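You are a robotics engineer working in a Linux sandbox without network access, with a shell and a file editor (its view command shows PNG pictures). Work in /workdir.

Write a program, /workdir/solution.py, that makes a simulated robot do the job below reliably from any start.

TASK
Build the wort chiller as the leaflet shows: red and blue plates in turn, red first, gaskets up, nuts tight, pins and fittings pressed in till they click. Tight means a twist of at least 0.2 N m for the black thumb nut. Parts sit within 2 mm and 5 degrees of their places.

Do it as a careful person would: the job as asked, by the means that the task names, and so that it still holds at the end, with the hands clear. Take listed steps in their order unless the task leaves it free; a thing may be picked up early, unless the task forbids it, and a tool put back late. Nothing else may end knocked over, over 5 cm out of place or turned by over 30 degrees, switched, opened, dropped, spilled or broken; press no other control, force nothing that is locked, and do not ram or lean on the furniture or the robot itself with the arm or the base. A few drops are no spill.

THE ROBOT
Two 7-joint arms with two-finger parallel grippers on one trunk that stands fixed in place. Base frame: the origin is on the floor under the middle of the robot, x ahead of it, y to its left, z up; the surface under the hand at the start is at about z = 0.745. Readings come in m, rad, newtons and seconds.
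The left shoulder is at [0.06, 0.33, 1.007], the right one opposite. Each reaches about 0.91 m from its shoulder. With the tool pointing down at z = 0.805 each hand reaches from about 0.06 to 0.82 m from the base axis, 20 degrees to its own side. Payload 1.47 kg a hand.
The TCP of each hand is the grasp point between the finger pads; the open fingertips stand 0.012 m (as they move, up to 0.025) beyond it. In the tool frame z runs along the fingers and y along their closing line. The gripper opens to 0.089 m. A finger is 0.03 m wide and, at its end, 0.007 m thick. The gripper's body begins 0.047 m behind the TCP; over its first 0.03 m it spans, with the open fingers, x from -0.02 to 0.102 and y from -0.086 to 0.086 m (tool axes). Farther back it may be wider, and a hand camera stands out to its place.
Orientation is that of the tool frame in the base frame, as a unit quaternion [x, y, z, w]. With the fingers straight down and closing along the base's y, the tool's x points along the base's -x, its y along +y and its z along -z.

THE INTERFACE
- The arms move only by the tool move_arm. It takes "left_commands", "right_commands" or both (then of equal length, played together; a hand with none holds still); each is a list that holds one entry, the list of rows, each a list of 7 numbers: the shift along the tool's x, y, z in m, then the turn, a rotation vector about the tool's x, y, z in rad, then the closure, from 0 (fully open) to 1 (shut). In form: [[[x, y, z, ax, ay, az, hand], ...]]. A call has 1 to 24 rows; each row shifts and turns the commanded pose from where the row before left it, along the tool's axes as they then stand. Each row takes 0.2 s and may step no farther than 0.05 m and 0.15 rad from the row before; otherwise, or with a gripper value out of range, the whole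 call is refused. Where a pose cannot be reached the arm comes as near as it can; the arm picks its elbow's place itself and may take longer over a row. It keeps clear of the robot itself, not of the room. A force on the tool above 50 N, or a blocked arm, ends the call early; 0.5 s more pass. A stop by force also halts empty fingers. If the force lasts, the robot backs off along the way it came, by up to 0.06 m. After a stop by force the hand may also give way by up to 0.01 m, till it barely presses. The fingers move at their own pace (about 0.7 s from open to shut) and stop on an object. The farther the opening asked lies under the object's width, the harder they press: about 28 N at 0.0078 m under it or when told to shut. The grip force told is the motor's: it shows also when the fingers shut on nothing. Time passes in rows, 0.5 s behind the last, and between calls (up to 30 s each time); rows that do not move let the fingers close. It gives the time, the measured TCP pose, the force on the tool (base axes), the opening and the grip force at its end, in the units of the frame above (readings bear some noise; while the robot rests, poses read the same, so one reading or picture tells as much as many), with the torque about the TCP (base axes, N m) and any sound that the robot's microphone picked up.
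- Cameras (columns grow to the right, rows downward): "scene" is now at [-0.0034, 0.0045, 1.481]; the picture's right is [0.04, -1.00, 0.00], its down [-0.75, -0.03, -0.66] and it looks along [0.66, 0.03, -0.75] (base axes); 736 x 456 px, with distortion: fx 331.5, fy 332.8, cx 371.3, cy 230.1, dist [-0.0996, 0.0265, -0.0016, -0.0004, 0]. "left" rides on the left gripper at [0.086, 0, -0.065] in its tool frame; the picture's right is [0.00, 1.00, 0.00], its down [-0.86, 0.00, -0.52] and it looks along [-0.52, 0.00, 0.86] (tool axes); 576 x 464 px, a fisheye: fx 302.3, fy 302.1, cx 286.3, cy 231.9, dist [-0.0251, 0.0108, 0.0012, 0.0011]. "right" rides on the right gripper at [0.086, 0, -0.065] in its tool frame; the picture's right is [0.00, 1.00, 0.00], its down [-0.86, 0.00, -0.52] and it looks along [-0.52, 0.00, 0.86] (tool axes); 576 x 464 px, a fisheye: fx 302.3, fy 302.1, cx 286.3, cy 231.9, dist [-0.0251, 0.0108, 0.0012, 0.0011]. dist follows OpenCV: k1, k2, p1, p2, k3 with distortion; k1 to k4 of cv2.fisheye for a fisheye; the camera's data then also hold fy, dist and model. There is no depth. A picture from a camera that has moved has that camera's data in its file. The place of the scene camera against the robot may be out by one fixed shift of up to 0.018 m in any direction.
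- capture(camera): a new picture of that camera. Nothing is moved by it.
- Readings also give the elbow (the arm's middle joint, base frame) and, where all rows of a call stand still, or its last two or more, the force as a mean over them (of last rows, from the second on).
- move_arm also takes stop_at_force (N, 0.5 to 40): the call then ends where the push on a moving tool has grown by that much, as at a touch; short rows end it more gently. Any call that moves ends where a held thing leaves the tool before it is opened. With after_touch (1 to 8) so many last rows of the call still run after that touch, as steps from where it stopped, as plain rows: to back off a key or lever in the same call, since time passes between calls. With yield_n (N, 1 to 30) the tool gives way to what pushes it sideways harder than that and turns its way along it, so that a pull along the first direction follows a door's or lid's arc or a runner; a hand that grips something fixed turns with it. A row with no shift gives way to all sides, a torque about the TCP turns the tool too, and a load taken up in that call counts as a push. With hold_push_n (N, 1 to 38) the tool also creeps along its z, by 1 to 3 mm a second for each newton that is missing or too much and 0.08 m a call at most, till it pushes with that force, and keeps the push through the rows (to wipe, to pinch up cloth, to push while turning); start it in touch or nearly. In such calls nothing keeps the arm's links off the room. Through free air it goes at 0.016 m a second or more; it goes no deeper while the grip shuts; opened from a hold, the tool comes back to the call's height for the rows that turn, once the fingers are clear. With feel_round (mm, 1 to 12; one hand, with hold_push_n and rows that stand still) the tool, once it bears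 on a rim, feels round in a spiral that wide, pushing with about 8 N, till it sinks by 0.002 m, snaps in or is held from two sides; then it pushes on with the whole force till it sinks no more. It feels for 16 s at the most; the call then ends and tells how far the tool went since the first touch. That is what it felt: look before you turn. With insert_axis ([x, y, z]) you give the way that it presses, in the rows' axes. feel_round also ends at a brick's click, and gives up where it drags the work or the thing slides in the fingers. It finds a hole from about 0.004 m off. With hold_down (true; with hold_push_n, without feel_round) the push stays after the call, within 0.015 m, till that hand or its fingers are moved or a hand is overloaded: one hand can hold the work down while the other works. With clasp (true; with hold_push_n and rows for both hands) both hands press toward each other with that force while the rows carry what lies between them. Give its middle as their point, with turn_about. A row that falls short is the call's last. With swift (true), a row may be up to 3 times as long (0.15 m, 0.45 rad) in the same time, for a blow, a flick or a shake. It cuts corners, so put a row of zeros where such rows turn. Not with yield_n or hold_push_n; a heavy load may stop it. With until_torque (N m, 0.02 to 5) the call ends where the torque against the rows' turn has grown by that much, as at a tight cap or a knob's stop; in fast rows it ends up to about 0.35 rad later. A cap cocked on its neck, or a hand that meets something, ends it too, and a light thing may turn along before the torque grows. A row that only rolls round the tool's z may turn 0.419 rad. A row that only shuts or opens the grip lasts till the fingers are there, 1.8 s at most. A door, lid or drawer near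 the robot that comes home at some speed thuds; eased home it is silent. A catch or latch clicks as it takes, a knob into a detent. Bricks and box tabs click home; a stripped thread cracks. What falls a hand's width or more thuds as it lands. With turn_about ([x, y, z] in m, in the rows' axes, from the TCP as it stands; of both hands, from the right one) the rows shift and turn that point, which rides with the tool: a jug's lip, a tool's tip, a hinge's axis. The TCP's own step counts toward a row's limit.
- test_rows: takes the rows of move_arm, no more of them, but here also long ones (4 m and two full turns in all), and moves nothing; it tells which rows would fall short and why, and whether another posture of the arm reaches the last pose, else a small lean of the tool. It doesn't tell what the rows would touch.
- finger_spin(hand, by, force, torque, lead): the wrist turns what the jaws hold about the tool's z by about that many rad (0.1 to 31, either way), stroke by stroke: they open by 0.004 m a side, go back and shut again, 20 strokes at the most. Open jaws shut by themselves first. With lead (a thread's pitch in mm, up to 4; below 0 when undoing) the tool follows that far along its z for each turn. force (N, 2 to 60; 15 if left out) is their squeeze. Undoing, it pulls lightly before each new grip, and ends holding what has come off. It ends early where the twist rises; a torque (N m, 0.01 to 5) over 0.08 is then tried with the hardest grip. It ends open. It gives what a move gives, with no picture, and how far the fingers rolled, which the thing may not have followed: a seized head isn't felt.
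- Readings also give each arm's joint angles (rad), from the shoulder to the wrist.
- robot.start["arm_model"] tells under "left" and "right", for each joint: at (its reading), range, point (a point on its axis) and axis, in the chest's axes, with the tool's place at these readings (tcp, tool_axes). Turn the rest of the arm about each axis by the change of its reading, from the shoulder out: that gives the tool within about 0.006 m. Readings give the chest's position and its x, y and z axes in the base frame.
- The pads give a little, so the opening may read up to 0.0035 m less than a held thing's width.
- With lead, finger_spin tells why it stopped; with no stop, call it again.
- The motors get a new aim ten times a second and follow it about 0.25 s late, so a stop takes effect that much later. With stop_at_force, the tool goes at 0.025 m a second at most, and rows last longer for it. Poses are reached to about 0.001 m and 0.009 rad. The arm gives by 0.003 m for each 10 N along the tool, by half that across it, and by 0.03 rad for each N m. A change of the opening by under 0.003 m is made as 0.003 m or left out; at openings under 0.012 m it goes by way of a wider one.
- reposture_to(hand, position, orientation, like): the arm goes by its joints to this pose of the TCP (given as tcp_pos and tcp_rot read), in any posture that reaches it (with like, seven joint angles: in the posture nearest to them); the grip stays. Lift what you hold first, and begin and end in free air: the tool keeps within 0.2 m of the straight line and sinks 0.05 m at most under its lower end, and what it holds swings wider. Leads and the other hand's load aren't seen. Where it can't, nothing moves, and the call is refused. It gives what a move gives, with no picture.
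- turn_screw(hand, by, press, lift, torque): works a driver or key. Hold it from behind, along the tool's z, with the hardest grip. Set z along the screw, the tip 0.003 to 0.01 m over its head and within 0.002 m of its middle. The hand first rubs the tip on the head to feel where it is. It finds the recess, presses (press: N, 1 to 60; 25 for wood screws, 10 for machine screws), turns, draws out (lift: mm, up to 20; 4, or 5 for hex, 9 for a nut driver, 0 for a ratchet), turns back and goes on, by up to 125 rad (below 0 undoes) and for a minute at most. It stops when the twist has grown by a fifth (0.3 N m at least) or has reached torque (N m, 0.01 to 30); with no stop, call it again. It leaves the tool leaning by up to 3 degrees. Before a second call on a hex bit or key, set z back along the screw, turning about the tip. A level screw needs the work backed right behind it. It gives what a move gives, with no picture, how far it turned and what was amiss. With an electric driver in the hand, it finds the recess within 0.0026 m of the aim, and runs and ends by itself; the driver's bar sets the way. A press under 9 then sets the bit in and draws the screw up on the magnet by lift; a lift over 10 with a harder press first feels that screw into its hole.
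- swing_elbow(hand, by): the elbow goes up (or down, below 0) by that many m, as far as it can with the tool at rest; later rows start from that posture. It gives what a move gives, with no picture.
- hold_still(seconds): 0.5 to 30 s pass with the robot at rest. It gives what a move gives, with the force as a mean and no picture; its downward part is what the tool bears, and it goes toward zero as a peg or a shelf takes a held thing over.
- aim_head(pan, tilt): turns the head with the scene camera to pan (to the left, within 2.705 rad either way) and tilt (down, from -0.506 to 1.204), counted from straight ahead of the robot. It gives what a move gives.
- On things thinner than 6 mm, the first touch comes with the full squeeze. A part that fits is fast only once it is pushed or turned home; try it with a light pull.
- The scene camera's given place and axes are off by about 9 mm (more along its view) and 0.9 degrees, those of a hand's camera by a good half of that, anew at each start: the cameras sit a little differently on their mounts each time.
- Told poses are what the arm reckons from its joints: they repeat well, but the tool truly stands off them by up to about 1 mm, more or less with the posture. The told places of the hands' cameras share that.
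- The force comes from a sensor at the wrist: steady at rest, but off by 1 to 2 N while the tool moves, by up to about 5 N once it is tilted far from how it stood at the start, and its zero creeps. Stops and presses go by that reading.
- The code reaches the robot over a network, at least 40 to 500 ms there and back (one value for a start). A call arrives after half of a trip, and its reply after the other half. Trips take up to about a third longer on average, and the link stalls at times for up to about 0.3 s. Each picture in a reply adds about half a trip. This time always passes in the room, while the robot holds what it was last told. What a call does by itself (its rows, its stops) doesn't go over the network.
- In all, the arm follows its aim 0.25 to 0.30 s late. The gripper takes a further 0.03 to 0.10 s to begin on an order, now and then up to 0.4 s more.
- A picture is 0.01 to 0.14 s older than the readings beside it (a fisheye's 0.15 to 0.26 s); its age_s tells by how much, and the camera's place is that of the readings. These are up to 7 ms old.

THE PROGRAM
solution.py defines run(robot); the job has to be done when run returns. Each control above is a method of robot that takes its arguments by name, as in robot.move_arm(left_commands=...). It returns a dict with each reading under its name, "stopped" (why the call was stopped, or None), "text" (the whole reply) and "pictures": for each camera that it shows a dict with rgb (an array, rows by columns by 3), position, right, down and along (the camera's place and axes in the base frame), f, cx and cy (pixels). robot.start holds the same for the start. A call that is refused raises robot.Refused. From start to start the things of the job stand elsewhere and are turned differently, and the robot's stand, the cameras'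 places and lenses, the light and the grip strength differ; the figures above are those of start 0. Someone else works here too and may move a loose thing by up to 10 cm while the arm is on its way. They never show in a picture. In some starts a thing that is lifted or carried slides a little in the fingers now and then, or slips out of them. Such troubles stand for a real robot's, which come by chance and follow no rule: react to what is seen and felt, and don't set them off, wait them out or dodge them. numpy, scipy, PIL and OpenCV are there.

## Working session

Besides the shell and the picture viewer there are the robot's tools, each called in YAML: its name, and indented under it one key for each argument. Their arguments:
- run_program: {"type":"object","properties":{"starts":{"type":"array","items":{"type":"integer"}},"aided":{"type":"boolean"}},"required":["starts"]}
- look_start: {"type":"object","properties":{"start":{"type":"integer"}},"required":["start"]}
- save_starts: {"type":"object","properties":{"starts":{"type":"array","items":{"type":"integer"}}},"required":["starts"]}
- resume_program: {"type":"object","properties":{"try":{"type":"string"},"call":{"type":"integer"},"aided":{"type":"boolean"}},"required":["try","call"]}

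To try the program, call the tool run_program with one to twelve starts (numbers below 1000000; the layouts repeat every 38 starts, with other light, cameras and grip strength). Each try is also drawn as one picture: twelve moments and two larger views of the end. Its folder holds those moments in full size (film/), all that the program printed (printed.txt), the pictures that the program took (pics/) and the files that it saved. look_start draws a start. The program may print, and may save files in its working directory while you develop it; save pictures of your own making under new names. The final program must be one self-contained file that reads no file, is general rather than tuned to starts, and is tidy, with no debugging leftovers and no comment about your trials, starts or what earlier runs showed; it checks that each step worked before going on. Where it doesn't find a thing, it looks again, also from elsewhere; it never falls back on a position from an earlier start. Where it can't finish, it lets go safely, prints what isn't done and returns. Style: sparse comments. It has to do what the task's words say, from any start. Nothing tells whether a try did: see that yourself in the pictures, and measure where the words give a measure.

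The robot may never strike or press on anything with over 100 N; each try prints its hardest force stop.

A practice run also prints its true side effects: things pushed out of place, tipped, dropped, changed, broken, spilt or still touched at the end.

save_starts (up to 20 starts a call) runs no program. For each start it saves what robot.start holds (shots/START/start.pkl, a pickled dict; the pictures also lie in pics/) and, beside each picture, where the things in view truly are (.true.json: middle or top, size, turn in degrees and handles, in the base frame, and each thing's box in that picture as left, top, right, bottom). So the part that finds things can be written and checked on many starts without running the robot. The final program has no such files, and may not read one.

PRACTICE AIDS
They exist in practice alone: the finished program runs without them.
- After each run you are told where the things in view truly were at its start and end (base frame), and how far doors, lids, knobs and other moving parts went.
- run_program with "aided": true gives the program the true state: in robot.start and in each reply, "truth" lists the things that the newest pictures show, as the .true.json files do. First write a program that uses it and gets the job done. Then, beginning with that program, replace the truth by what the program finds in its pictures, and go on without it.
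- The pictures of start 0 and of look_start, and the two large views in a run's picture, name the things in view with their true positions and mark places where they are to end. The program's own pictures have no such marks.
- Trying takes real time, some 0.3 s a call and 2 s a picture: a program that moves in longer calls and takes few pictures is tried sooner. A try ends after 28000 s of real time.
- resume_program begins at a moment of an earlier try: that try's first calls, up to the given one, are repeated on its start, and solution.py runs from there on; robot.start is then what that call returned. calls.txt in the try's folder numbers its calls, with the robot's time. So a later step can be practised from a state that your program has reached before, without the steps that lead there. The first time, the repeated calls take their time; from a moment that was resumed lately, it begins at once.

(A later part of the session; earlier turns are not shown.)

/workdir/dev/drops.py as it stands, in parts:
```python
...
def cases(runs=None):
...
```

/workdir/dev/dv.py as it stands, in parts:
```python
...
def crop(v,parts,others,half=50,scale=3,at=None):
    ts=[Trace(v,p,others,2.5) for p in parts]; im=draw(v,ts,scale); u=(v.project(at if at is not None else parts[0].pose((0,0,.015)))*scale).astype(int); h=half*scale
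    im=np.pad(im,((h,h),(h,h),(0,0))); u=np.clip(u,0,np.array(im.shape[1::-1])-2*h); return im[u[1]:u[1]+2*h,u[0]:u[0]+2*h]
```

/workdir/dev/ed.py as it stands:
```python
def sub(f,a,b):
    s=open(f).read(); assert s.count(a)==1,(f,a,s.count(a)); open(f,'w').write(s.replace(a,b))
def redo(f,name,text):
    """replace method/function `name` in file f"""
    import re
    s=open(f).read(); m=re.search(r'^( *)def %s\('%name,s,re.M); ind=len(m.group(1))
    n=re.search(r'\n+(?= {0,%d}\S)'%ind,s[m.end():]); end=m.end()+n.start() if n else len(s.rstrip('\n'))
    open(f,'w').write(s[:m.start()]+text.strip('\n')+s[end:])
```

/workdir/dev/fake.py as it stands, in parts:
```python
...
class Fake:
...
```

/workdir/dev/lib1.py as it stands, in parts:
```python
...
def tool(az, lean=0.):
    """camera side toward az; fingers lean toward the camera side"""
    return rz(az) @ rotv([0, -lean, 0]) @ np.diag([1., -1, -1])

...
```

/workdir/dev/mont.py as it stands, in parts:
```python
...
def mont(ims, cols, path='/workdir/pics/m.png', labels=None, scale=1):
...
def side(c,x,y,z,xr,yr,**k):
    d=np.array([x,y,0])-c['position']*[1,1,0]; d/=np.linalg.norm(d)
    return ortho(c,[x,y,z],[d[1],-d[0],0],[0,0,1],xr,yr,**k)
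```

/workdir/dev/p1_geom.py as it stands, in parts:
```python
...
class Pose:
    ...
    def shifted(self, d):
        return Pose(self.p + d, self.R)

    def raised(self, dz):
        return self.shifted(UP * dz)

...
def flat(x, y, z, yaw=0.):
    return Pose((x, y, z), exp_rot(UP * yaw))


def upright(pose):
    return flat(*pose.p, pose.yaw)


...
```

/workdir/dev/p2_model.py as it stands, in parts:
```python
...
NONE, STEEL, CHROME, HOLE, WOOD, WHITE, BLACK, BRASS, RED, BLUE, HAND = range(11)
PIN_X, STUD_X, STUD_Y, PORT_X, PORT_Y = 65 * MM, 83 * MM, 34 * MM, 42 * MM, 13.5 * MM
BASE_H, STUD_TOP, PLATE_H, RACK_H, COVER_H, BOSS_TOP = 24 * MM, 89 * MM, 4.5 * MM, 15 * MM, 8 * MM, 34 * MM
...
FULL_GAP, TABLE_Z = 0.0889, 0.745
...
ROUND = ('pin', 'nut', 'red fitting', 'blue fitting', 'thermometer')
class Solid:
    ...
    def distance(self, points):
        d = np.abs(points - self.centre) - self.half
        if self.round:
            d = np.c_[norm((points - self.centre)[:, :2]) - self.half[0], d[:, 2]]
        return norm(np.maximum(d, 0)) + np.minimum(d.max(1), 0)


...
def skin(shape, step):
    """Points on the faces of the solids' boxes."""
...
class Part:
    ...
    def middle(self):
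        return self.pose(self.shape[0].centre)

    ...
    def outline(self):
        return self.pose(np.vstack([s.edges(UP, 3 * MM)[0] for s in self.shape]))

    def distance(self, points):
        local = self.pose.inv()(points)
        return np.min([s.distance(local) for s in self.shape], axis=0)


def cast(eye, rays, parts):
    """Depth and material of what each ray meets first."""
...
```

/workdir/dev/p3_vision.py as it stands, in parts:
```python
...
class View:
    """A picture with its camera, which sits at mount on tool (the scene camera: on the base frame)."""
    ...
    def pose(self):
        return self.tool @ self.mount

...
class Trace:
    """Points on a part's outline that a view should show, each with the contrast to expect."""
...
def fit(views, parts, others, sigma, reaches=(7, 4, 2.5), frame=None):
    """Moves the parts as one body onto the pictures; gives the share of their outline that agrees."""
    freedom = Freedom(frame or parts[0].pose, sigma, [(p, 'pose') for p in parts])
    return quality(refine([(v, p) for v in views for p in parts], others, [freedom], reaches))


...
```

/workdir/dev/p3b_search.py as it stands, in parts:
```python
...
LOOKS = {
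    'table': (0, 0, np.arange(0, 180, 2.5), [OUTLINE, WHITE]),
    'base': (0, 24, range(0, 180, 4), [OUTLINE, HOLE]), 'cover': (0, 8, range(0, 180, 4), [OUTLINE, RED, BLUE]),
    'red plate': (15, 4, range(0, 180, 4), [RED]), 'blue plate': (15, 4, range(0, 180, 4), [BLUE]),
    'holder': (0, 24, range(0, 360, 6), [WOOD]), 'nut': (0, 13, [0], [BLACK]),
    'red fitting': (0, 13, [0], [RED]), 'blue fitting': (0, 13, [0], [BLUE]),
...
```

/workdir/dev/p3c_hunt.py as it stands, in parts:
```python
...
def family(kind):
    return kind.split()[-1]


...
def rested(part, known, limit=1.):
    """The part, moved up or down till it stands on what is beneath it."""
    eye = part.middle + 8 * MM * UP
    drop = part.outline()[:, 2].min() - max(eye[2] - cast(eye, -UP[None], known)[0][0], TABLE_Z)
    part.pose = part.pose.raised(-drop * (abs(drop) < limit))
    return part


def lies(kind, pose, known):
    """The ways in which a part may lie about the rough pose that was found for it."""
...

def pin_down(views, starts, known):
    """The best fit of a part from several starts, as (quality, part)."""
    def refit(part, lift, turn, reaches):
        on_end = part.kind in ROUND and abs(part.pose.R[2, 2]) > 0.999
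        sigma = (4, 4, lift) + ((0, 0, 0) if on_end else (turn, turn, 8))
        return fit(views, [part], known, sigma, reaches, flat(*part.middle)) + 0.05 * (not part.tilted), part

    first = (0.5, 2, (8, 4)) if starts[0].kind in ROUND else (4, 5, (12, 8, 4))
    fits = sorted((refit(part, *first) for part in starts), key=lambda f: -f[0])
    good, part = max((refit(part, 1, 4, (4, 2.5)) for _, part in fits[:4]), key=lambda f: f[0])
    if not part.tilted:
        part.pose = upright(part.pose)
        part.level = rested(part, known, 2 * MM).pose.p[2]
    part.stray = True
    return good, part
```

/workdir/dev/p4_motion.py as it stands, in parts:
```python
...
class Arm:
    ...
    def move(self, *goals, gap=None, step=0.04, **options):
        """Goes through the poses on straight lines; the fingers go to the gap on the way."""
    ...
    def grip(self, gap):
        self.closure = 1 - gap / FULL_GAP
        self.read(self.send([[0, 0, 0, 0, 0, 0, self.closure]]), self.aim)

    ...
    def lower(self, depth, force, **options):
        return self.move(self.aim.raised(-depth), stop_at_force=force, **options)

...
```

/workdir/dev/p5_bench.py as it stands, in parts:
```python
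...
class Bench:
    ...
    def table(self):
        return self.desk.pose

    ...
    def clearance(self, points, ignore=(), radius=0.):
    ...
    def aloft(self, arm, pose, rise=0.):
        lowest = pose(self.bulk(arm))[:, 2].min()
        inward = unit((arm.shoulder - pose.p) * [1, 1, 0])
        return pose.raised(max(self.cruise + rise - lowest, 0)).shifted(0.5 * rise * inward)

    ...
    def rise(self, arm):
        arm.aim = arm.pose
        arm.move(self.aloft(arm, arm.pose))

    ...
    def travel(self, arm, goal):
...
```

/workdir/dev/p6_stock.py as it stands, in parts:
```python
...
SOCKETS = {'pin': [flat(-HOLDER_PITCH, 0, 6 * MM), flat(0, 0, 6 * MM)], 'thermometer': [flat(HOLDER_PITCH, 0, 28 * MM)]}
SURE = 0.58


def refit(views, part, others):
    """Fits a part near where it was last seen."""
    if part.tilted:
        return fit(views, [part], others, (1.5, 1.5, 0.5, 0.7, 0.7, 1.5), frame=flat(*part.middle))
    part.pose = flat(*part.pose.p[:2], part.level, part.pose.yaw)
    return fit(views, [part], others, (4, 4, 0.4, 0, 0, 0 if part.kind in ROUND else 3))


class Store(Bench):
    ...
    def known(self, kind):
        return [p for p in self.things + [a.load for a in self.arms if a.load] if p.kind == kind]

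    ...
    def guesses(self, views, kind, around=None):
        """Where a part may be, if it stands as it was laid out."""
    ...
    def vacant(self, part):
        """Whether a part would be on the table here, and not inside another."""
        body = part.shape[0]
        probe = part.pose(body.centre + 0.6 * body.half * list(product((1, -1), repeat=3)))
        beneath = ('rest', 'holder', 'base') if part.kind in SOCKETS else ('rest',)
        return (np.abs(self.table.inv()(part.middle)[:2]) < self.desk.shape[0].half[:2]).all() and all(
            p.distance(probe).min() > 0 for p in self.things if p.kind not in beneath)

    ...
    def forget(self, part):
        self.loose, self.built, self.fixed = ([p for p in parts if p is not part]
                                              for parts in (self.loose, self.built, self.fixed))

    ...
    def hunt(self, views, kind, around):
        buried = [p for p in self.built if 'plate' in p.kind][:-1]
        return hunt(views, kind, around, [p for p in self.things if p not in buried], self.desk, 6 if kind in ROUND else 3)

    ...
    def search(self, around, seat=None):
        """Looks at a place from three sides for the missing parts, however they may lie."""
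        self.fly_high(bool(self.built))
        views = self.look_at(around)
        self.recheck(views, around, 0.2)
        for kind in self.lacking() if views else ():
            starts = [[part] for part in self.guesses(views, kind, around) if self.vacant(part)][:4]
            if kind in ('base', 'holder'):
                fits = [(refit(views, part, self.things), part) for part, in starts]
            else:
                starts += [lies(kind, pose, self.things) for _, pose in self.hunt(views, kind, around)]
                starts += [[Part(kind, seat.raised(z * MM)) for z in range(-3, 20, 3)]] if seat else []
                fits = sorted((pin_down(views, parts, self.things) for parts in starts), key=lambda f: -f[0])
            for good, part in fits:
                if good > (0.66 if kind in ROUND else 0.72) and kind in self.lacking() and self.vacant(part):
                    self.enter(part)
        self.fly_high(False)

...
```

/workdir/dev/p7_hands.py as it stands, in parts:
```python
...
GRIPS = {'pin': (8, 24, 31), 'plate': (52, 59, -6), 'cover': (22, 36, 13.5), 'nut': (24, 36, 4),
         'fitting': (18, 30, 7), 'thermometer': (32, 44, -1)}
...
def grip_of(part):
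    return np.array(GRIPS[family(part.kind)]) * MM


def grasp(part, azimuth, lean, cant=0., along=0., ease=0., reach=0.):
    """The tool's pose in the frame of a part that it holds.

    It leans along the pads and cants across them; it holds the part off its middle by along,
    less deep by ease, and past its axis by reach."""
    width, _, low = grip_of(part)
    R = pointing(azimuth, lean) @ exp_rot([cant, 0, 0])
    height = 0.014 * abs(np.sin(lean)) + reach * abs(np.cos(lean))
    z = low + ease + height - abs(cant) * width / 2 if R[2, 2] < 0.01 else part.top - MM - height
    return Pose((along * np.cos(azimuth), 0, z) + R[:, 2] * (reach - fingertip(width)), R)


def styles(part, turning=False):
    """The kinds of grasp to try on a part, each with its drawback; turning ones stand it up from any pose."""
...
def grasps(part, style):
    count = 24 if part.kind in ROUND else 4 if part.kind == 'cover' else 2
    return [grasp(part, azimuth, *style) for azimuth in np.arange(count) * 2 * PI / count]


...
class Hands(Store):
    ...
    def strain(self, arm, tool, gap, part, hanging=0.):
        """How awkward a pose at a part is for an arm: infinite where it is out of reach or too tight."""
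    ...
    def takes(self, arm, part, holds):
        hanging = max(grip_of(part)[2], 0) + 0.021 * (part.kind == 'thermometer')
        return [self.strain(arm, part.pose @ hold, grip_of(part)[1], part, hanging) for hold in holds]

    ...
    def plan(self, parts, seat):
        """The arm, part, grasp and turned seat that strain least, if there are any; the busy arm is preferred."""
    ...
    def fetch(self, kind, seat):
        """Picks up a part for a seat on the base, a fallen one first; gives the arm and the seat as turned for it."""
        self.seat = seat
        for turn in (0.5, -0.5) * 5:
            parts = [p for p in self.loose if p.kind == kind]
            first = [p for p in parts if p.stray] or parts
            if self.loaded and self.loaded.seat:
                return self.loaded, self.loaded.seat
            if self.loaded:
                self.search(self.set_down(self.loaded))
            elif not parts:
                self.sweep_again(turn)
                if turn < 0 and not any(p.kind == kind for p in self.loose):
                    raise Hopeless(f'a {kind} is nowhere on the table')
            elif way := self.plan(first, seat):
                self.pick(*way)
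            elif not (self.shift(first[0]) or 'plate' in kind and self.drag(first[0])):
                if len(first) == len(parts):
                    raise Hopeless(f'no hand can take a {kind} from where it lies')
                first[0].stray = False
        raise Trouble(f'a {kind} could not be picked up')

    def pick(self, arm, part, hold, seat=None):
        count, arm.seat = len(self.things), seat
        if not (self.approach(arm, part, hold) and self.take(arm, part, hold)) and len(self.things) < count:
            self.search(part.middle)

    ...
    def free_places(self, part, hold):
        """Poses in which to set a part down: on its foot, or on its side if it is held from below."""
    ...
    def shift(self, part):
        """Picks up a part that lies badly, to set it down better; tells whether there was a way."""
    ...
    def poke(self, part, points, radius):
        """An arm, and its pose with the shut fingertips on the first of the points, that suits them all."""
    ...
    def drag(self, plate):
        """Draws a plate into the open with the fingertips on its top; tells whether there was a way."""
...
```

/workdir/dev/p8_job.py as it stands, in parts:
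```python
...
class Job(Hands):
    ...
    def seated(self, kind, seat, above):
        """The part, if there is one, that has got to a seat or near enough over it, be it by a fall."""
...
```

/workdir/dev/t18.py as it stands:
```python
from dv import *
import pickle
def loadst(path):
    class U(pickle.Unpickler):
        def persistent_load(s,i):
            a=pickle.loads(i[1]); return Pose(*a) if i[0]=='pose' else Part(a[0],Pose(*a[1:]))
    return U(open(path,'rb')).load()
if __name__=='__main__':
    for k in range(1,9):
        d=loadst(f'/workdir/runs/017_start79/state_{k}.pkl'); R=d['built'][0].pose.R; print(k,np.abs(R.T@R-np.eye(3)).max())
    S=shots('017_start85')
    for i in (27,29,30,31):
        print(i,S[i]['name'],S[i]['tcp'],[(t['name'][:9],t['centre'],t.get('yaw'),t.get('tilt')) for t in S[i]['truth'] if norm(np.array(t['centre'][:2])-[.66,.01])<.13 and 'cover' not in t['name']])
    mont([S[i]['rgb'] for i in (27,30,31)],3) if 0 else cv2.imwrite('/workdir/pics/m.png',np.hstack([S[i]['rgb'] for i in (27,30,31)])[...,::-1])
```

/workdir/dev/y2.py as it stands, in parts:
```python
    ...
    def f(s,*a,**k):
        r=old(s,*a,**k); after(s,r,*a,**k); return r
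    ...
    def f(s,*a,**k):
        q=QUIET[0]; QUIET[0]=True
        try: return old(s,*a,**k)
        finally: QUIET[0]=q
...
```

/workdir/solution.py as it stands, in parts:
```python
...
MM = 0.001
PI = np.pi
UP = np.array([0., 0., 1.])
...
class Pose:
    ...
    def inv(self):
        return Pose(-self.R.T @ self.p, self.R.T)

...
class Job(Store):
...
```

```bash
cd /workdir/dev; cat fake.py | cut -c1-200 | head -8; cat > t34.py <<'EOF'
from fake import *
from drops import cases, loadst
import drops
from multiprocessing import Pool
def conv(p):
    q=Part(p.kind,Pose(p.pose.p,p.pose.R))
    if p.kind in LOOKS and p.kind!='table': q.level=TABLE_Z+LOOKS[p.kind][0]*MM
    return q
def job_of(run,st):
    J=Job(Fake(int(run)%38)); J.desk=Part('table',Pose(st['table'].p,st['table'].R)); J.loose,J.built,J.fixed=([conv(p) for p in st[k]] for k in ('loose','built','fixed'))
    J.arms=[a for a in J.arms if a.side in st['arms']]; J.active=J.arms[0]; return J
SEATS={'pin':flat(PIN_X,0,.012),'nut':flat(STUD_X,STUD_Y,.073),'fitting':flat(PORT_X,PORT_Y,.068),'thermometer':flat(0,0,.096),'cover':flat(0,0,.06)}
def work(run):
    out=[]; extra=[]
    for c in cases([run]):
        t0=time.time(); kind=c['kind']; J=job_of(c['run'],c['st']); J.fixed+=[Part('old',p.pose,p.shape) for p in extra]
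        views=[View(v.data,Pose(v.tool.p,v.tool.R),Pose(v.mount.p,v.mount.R),v.gap) for v in c['views']]; J.look_at=lambda p: views
        n=len(J.known(kind)); J.lacking=lambda: [kind]*(len(J.known(kind))<=n); before=list(J.loose); J.search(c['place']); t1=time.time()
        new=[p for p in J.loose if p not in before and p.kind==kind]; line='%s/%d'%(c['run'],c['N']%100); gone=[p.kind for p in before if p not in J.loose]
        if not new: line+=' NONE'
        for p in new[:1]:
            extra.append(p); line+=' t%.0f z%.0f'%(np.degrees(p.pose.tilt),(p.middle[2]-.745)*1e3)
            seat=SEATS.get(family(kind)) or flat(0,0,BASE_H+PLATE_H*sum('plate' in b.kind for b in J.built))
            if J.seated(kind,seat,.003): line+=' SEATED'; continue
            log=[]; J.pick=lambda arm,part,hold,seat=None: log.append('%s rel%.0f abs%.0f'%(arm.side[0],np.degrees(np.arctan2(hold.R[2,0],-hold.R[2,2])),np.degrees(np.arcsin((part.pose@hold).R[2,0]))))
            way=J.plan([p],seat)
            if way: J.pick(*way); line+=' direct '+log[0]
            elif J.shift(p): line+=' shift '+log[0]
            elif 'plate' in kind:
                J.search=lambda a: log.append('%s'%((a-p.middle)*1e3).round()[:2]); J.travel=lambda *a: None
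                for a in J.arms: a.move=a.grip=lambda *x,**k: True
                line+=' drag '+log[0] if J.drag(p) else ' STUCK'
            else: line+=' STUCK'
        out.append((kind,line+(' gone%d'%len(gone) if gone else '')+' %.0f+%.0fs'%(t1-t0,time.time()-t1)))
    return out
if __name__=='__main__':
    cv2.setNumThreads(1)
    R=sum(Pool(2).map(work,sorted(glob.glob('/workdir/runs/020_*')),1),[])
    for k in 'pin nut fitting thermo plate cover'.split(): print(k,' | '.join(r[1] for r in R if k in r[0]))
EOF
time OMP_NUM_THREADS=1 python t34.py
```

```text
# kinematics-only stand-in for the robot
from dv import *
class Fake:
    class Refused(Exception): pass
    def __init__(s,n):
        s.start=start(n); s.state=dict(s.start); s.kin={k:Kinematics(s.start['arm_model'][k],np.array(s.start['chest position'])) for k in ('left','right')}; s.log=[]
    def put(s,side,pose,q):
        s.state.update({side+'_tcp_pos':pose.p,side+'_tcp_rot':Rotation.from_matrix(pose.R).as_quat(),side+'_joint angles':q,'text':'','stopped':None}); return dict(s.state)
pin 197/1 t0 z28 direct l rel0 abs0 1+0s | 197/2 t0 z28 direct l rel0 abs0 1+0s | 204/1 t0 z52 direct l rel0 abs0 2+0s | 204/2 t0 z28 direct l rel0 abs0 1+0s | 239/1 t0 z52 direct r rel0 abs0 1+0s | 239/2 t0 z52 direct r rel0 abs0 1+0s
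nut 190/2 t0 z10 direct l rel0 abs0 5+0s | 190/3 t0 z10 direct l rel0 abs0 5+0s | 190/4 t48 z13 shift r rel50 abs2 5+6s | 197/4 t0 z10 direct l rel0 abs0 4+0s | 197/5 t88 z11 STUCK 5+2s | 204/4 t180 z6 STUCK 5+4s | 204/5 t0 z10 direct l rel0 abs0 5+0s | 204/6 t0 z10 direct l rel0 abs0 5+0s | 211/2 t0 z10 direct l rel0 abs0 gone2 5+0s | 218/2 t0 z10 direct l rel0 abs0 gone1 5+0s | 218/3 t0 z10 direct l rel0 abs0 5+0s | 225/2 t180 z6 STUCK 5+6s | 225/3 NONE 5+0s | 225/4 t180 z6 STUCK 5+4s | 232/2 t0 z10 direct l rel0 abs0 gone1 5+0s | 232/3 t51 z13 shift l rel-40 abs10 gone1 5+3s | 232/4 t0 z10 direct l rel0 abs0 5+0s | 239/4 t0 z10 direct r rel0 abs0 5+0s | 239/5 NONE 5+0s | 239/6 t0 z10 direct r rel0 abs0 5+0s
fitting 190/5 t0 z10 direct l rel8 abs8 1+1s | 190/6 t0 z10 direct l rel38 abs38 1+1s | 190/7 NONE 1+0s | 197/7 t0 z10 STUCK 1+2s | 197/8 t0 z10 direct l rel0 abs0 1+0s | 197/9 t0 z10 direct l rel0 abs0 1+0s | 204/7 t98 z10 STUCK 1+1s | 204/8 t0 z10 direct l rel0 abs0 1+0s | 204/9 NONE 1+0s | 211/5 NONE 1+0s | 211/6 t0 z10 direct l rel0 abs0 1+0s | 218/6 t0 z10 direct l rel0 abs0 1+0s | 218/7 NONE 1+0s | 225/5 t95 z9 STUCK 1+3s | 225/6 t90 z9 STUCK 1+1s | 225/7 t0 z10 direct l rel0 abs0 2+0s | 232/5 NONE 1+0s | 232/6 t0 z10 direct l rel0 abs0 1+0s | 232/7 t0 z10 direct l rel0 abs0 1+0s | 239/7 t89 z9 STUCK 1+3s | 239/8 t0 z34 direct r rel0 abs0 1+0s | 239/9 t0 z34 direct r rel0 abs0 1+0s
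thermo 190/1 t180 z4 STUCK 7+5s | 197/3 NONE 7+0s | 204/3 NONE 7+0s | 211/1 t56 z16 direct l rel38 abs-17 gone1 7+3s | 218/1 t56 z16 STUCK gone1 7+4s | 225/1 t0 z27 direct l rel0 abs0 8+0s | 232/1 NONE 7+0s | 239/3 NONE 6+0s
plate 190/8 t29 z14 drag [-29.  -8.] 6+22s | 190/9 t13 z19 direct r rel15 abs4 6+2s | 190/10 t0 z16 direct r rel15 abs15 5+0s | 197/10 t0 z25 direct l rel0 abs0 5+0s | 197/11 t6 z24 direct l rel8 abs8 5+1s | 197/12 t0 z16 shift l rel22 abs22 6+4s | 204/10 t0 z28 direct l rel0 abs0 5+0s | 204/11 t0 z26 direct l rel0 abs0 5+0s | 204/12 t4 z23 direct l rel8 abs4 5+0s | 211/8 NONE 7+0s | 211/9 t10 z34 direct r rel0 abs10 7+0s | 218/8 t28 z30 direct l rel15 abs-1 6+0s | 218/9 t22 z11 drag [29. -9.] 6+32s | 225/8 NONE 7+0s | 225/9 t16 z64 direct l rel0 abs-16 7+0s | 225/10 t0 z17 direct r rel0 abs-0 5+1s | 232/8 t47 z38 direct l rel8 abs21 6+0s | 232/9 t0 z20 shift r rel0 abs0 6+9s | 239/10 t4 z31 direct r rel0 abs4 5+0s | 239/11 t11 z22 drag [-24.  82.] 5+13s
cover 190/11 t29 z50 direct r rel8 abs7 8+0s | 197/13 t47 z66 direct l rel30 abs-17 8+0s | 204/13 t23 z71 direct l rel0 abs-23 7+0s | 211/11 t15 z17 direct r rel15 abs-0 gone1 6+0s | 218/11 t27 z51 direct r rel0 abs27 8+0s | 225/11 t0 z4 direct r rel8 abs8 6+0s | 232/11 t34 z73 direct l rel8 abs-8 9+0s | 239/13 t29 z53 direct r rel0 abs-29 7+0s
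real	4m14.800s
user	8m14.989s
sys	0m7.086s
```

```bash
cd /workdir/dev; cat > t35.py <<'EOF'
from t34 import *
import t34, fake, dv
def setup(tag):
    run,N=tag.split('/'); c=next(c for c in cases(['/workdir/runs/020_start'+run]) if c['N']%100==int(N)); J=job_of(run,c['st'])
    views=[View(v.data,Pose(v.tool.p,v.tool.R),Pose(v.mount.p,v.mount.R),v.gap) for v in c['views']]; return c,J,views
def fits(J,views,c):
    kind=c['kind']; starts=[[p] for p in J.guesses(views,kind,c['place']) if J.vacant(p)][:4]+[lies(kind,pose,J.things) for _,pose in J.hunt(views,kind,c['place'])]
    return sorted((pin_down(views,s,J.things) for s in starts),key=lambda f:-f[0])
if __name__=='__main__':
  T=[]
  for tag in sys.argv[1:]:
    c,J,views=setup(tag); F=fits(J,views,c); p=F[0][1]; line=tag+' '+c['kind']+' '+' '.join('%.2f:t%.0f:%d'%(g,np.degrees(q.pose.tilt),J.vacant(q)) for g,q in F[:3])+' at %s'%(J.table.inv()(p.middle)*1e3).round()
    T.append(np.hstack([cv2.resize(crop(v,[p],J.things,120 if 'plate' in p.kind else 60,2,p.middle),(200,200),interpolation=cv2.INTER_AREA) for v in views]))
    if p.kind in ROUND:
        J.loose.append(p); O=[]
        for arm,(d,style) in product(J.arms,styles(p,True)):
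            H=[h for h in grasps(p,style) if abs((p.pose@h).R[2,1])<.3]; O+=[(cost,arm,style,h) for cost,h in zip(J.takes(arm,p,H),H) if cost<np.inf]
        line+=' takes %s'%sorted({round(np.degrees(o[2][0])) for o in O})
    print(line)
  mont(T,3,labels=sys.argv[1:])
EOF
python t35.py 197/5 204/4 225/2 197/7 204/7 225/5 239/7 190/7 204/9 218/7 232/5 239/5 218/1 211/8 225/8
```

```text
197/5 nut 0.99:t48:1 0.99:t48:1 0.89:t89:1 at [-253.  312.   12.] takes [-90, -80, -70, -60, -50, -40, -30, -20, 20, 30, 40, 50, 60, 70, 80, 90]
204/4 nut 1.00:t180:1 1.00:t180:1 0.81:t0:0 at [-284.  239.    6.] takes []
225/2 nut 0.75:t180:1 0.75:t180:1 0.64:t0:1 at [-183.  131.    6.] takes []
197/7 red fitting 0.92:t0:1 0.92:t0:1 at [-204.  206.   10.] takes [30, 38]
204/7 red fitting 0.76:t98:1 0.62:t0:1 0.42:t0:1 at [-253.  330.   10.] takes [-90, -80, 80, 90]
225/5 red fitting 0.67:t95:1 0.39:t0:1 at [-244.  110.    9.] takes []
239/7 red fitting 0.68:t89:1 0.40:t0:1 at [-144.  216.    9.] takes []
190/7 blue fitting 0.83:t0:1 0.65:t90:1 0.31:t0:1 at [-211.  254.   10.] takes [38]
204/9 blue fitting 0.61:t90:1 0.43:t0:1 0.32:t0:1 at [-128.  119.   10.] takes []
218/7 blue fitting 0.76:t0:1 0.74:t0:1 0.63:t89:1 at [-255.  273.   10.] takes [-12, -6, 0, 8, 15, 22, 30, 38]
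232/5 red fitting 0.65:t89:1 0.35:t0:1 at [-201.  334.    7.] takes [-90, -80, 80, 90]
239/5 nut 0.99:t0:1 0.99:t0:1 0.88:t0:1 at [-240.  108.   11.] takes [-12, -6, 0, 8, 15, 22, 30, 38]
218/1 thermometer 0.69:t56:1 0.58:t36:1 0.54:t87:1 at [-222.  217.   16.] takes [-60, 60]
211/8 blue plate 1.03:t0:0 1.03:t0:0 0.33:t78:0 at [-193.   -9.   38.]
225/8 blue plate 1.04:t0:0 1.04:t0:0 0.73:t0:1 at [-197.   -6.   38.]
```

View /workdir/pics/m.png

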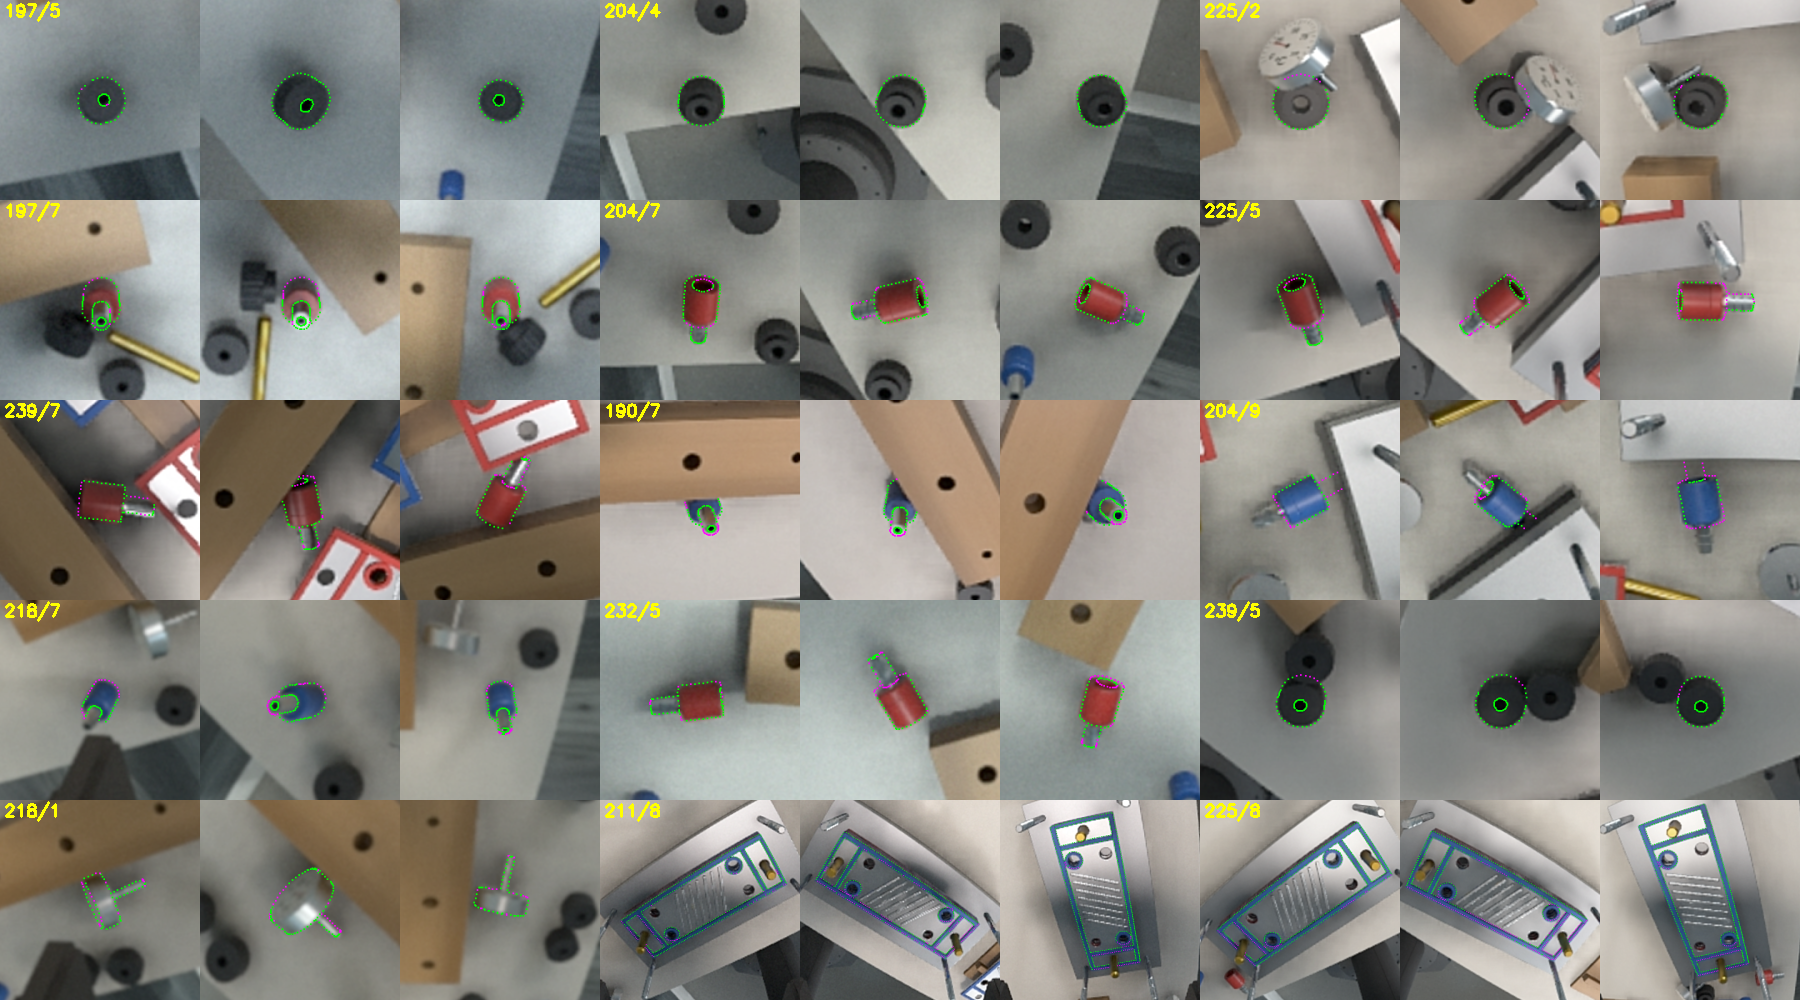

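```bash
cd /workdir/dev; cat > /tmp/e.py <<'EOF'
from ed import *
redo('p3c_hunt.py','pin_down','''
def pin_down(views, starts, known):
    """The fit of a part, from several starts, that most of the pictures' edges speak for; as (quality, part)."""
    def weigh(part, lift, turn, reaches):
        on_end = part.kind in ROUND and abs(part.pose.R[2, 2]) > 0.999
        sigma = (4, 4, lift) + ((0, 0, 0) if on_end else (turn, turn, 8))
        good = fit(views, [part], known, sigma, reaches, flat(*part.middle))
        return (good - 0.4) * sum(len(Trace(view, part, known)) for view in views) * (1 if part.tilted else 1.1), good, part

    first, last = ((0.5, 1, (8, 4)), (0.5, 1.5)) if starts[0].kind in ROUND else ((4, 5, (12, 8, 4)), (1, 4))
    fits = sorted((weigh(part, *first) for part in starts), key=lambda f: -f[0])
    support, good, part = max((weigh(part, *last, (4, 2.5)) for _, _, part in fits[:4]), key=lambda f: f[0])
    if not part.tilted:
        part.pose = upright(part.pose)
        part.level = rested(part, known, 2 * MM).pose.p[2]
    part.stray = True
    return support, good, part
''')
sub('p3c_hunt.py',"speak for; as (quality, part).","speak for; as (support, quality, part).")
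f='p6_stock.py'
sub(f,"fits = [(refit(views, part, self.things), part) for part, in starts]","fits = [(0, refit(views, part, self.things), part) for part, in starts]")
sub(f,"""            for good, part in fits:
                if good > (0.66 if kind in ROUND else 0.72) and kind""","""            for _, good, part in fits:
                if good > CONVINCING.get(family(kind), 0.72) and kind""")
sub(f,"SURE = 0.58\n","SURE, CONVINCING = 0.58, {'fitting': 0.52, 'thermometer': 0.62, 'pin': 0.66, 'nut': 0.7}\n")
sub(f,"0.6 * body.half * list(product((1, -1), repeat=3)))","body.half * [0.6, 0.6, 0.2 if 'plate' in part.kind else 0.6]\n                          * list(product((1, -1), repeat=3)))")
f='p7_hands.py'
sub(f,"    return np.array(GRIPS[family(part.kind)]) * MM","    width, opening, low = GRIPS[family(part.kind)]\n    return np.array([width, width + 7 if part.stray else opening, low]) * MM")
sub(f,"part.top - MM - height","part.top - 3.5 * MM - height")
sub(f,"""            elif not (self.shift(first[0]) or 'plate' in kind and self.drag(first[0])):""","""            elif not (self.shift(first[0]) or self.drag(first[0])):""")
redo(f,'drag','''
    def drag(self, part):
        """Draws a part into the open with the fingertips on its top; tells whether there was a way."""
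        plate = 'plate' in part.kind
        body = part.pose(skin(part.shape[:1], 8 * MM) * [1, 1, 0] + 4 * MM * UP) if plate else part.outline()
        around = np.array([(x, y, 6) for x in (-16, 0, 16) for y in (-34, 34)] if plate else
                          [(30 * np.cos(a), 30 * np.sin(a), 6) for a in np.arange(12) * PI / 6]) * MM
        gap = lambda points: self.clearance(points, [part, self.desk])
        options, first = [], min(gap(body), 0) - MM
        for yaw, length in product(part.pose.yaw + np.arange(16) * PI / 8, (0.02, 0.035, 0.055, 0.085)):
            step = length * np.array([np.cos(yaw), np.sin(yaw), 0])
            end = flat(*(part.middle + step)[:2], TABLE_Z, part.pose.yaw)
            if self.desk.distance(end(around * [1.3, 1.3, 0])).max() < MM and min(
                    gap(body + t * step) for t in np.linspace(0.1, 1, 8)) > first:
                options.append((min(gap(end(around)), 0.015) + min(gap(body + step), 0.01) - 0.1 * length, step))
        eye = part.middle + 0.1 * UP
        top = eye - UP * (cast(eye, -UP[None], [part])[0][0] - 0.018 * np.sin(part.pose.tilt) * plate)
        for _, step in sorted(options, key=lambda option: -option[0])[:6]:
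            arm, touch = self.poke(part, [top, top + step], 0.016 if plate else 4 * MM)
            if arm:
                self.travel(arm, self.aloft(arm, touch))
                arm.grip(0)
                arm.move(touch.raised(0.025))
                arm.lower(0.045, 3)
                arm.move(arm.aim.shifted(step), step=4 * MM, hold_push_n=7 if plate else 4)
                self.rise(arm)
                self.forget(part)
                self.search(part.middle + step)
                return True
        return False
''')
sub('t35.py',"F=fits(J,views,c);","F=[f[1:] for f in fits(J,views,c)];")
sub('t34.py',"elif 'plate' in kind:","else:"); sub('t34.py',"            else: line+=' STUCK'\n","")
EOF
PYTHONPATH=. python /tmp/e.py; cat > t36.py <<'EOF'
from t35 import *
c,J,views=setup('204/7')
for kind,leans in (('red fitting',(60,70,75,80,90)),('pin',(70,80,90))):
  p=Part(kind,flat(.55,.3,.745)); p.stray=True
  for lean in leans:
    h=grasp(p,0,np.radians(lean),0,0,0,.004); P=J.free_places(p,h); out=[]
    for drop in (0,.004,.008):
        for arm in J.arms:
            cs=np.array([J.strain(arm,pl.raised(drop)@h,.025,p) for pl in P]); out.append('%d:%.1f'%((cs<99).sum(),cs.min()))
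    print(kind,lean,len(P),out)
print(sorted({tuple((J.table.inv()(pl.p)[:2]*1e3).round()) for pl in P})); print(J.arms[0].kin.range)
EOF
python t36.py | sed 's/np.float64//g'
```

```text
red fitting 60 60 ['21:0.9', '15:0.9', '21:0.0', '16:0.0', '22:0.0', '17:0.0']
red fitting 70 60 ['11:0.9', '9:0.9', '11:0.0', '11:0.0', '12:0.0', '12:0.0']
red fitting 75 60 ['10:1.0', '8:1.0', '10:0.0', '8:0.0', '10:0.0', '8:0.0']
red fitting 80 60 ['1:6.0', '1:1.0', '7:1.7', '5:0.0', '7:0.4', '6:0.0']
red fitting 90 60 ['0:inf', '0:inf', '1:6.0', '1:1.0', '1:5.0', '1:0.0']
pin 70 36 ['7:0.0', '6:0.0', '7:0.0', '6:0.0', '7:0.0', '6:0.0']
pin 80 36 ['2:2.0', '3:0.0', '3:0.8', '6:0.0', '3:0.0', '6:0.0']
pin 90 36 ['0:inf', '1:6.1', '0:inf', '1:5.0', '1:6.0', '1:5.0']
[((-230.0), (300.0)), ((10.0), (-60.0)), ((10.0), (30.0))]
[[-3.054  3.054]
 [-2.025  2.059]
 [-3.054  3.054]
 [-0.052  3.159]
 [-3.054  3.054]
 [-1.658  3.107]
 [-3.054  3.054]]
```

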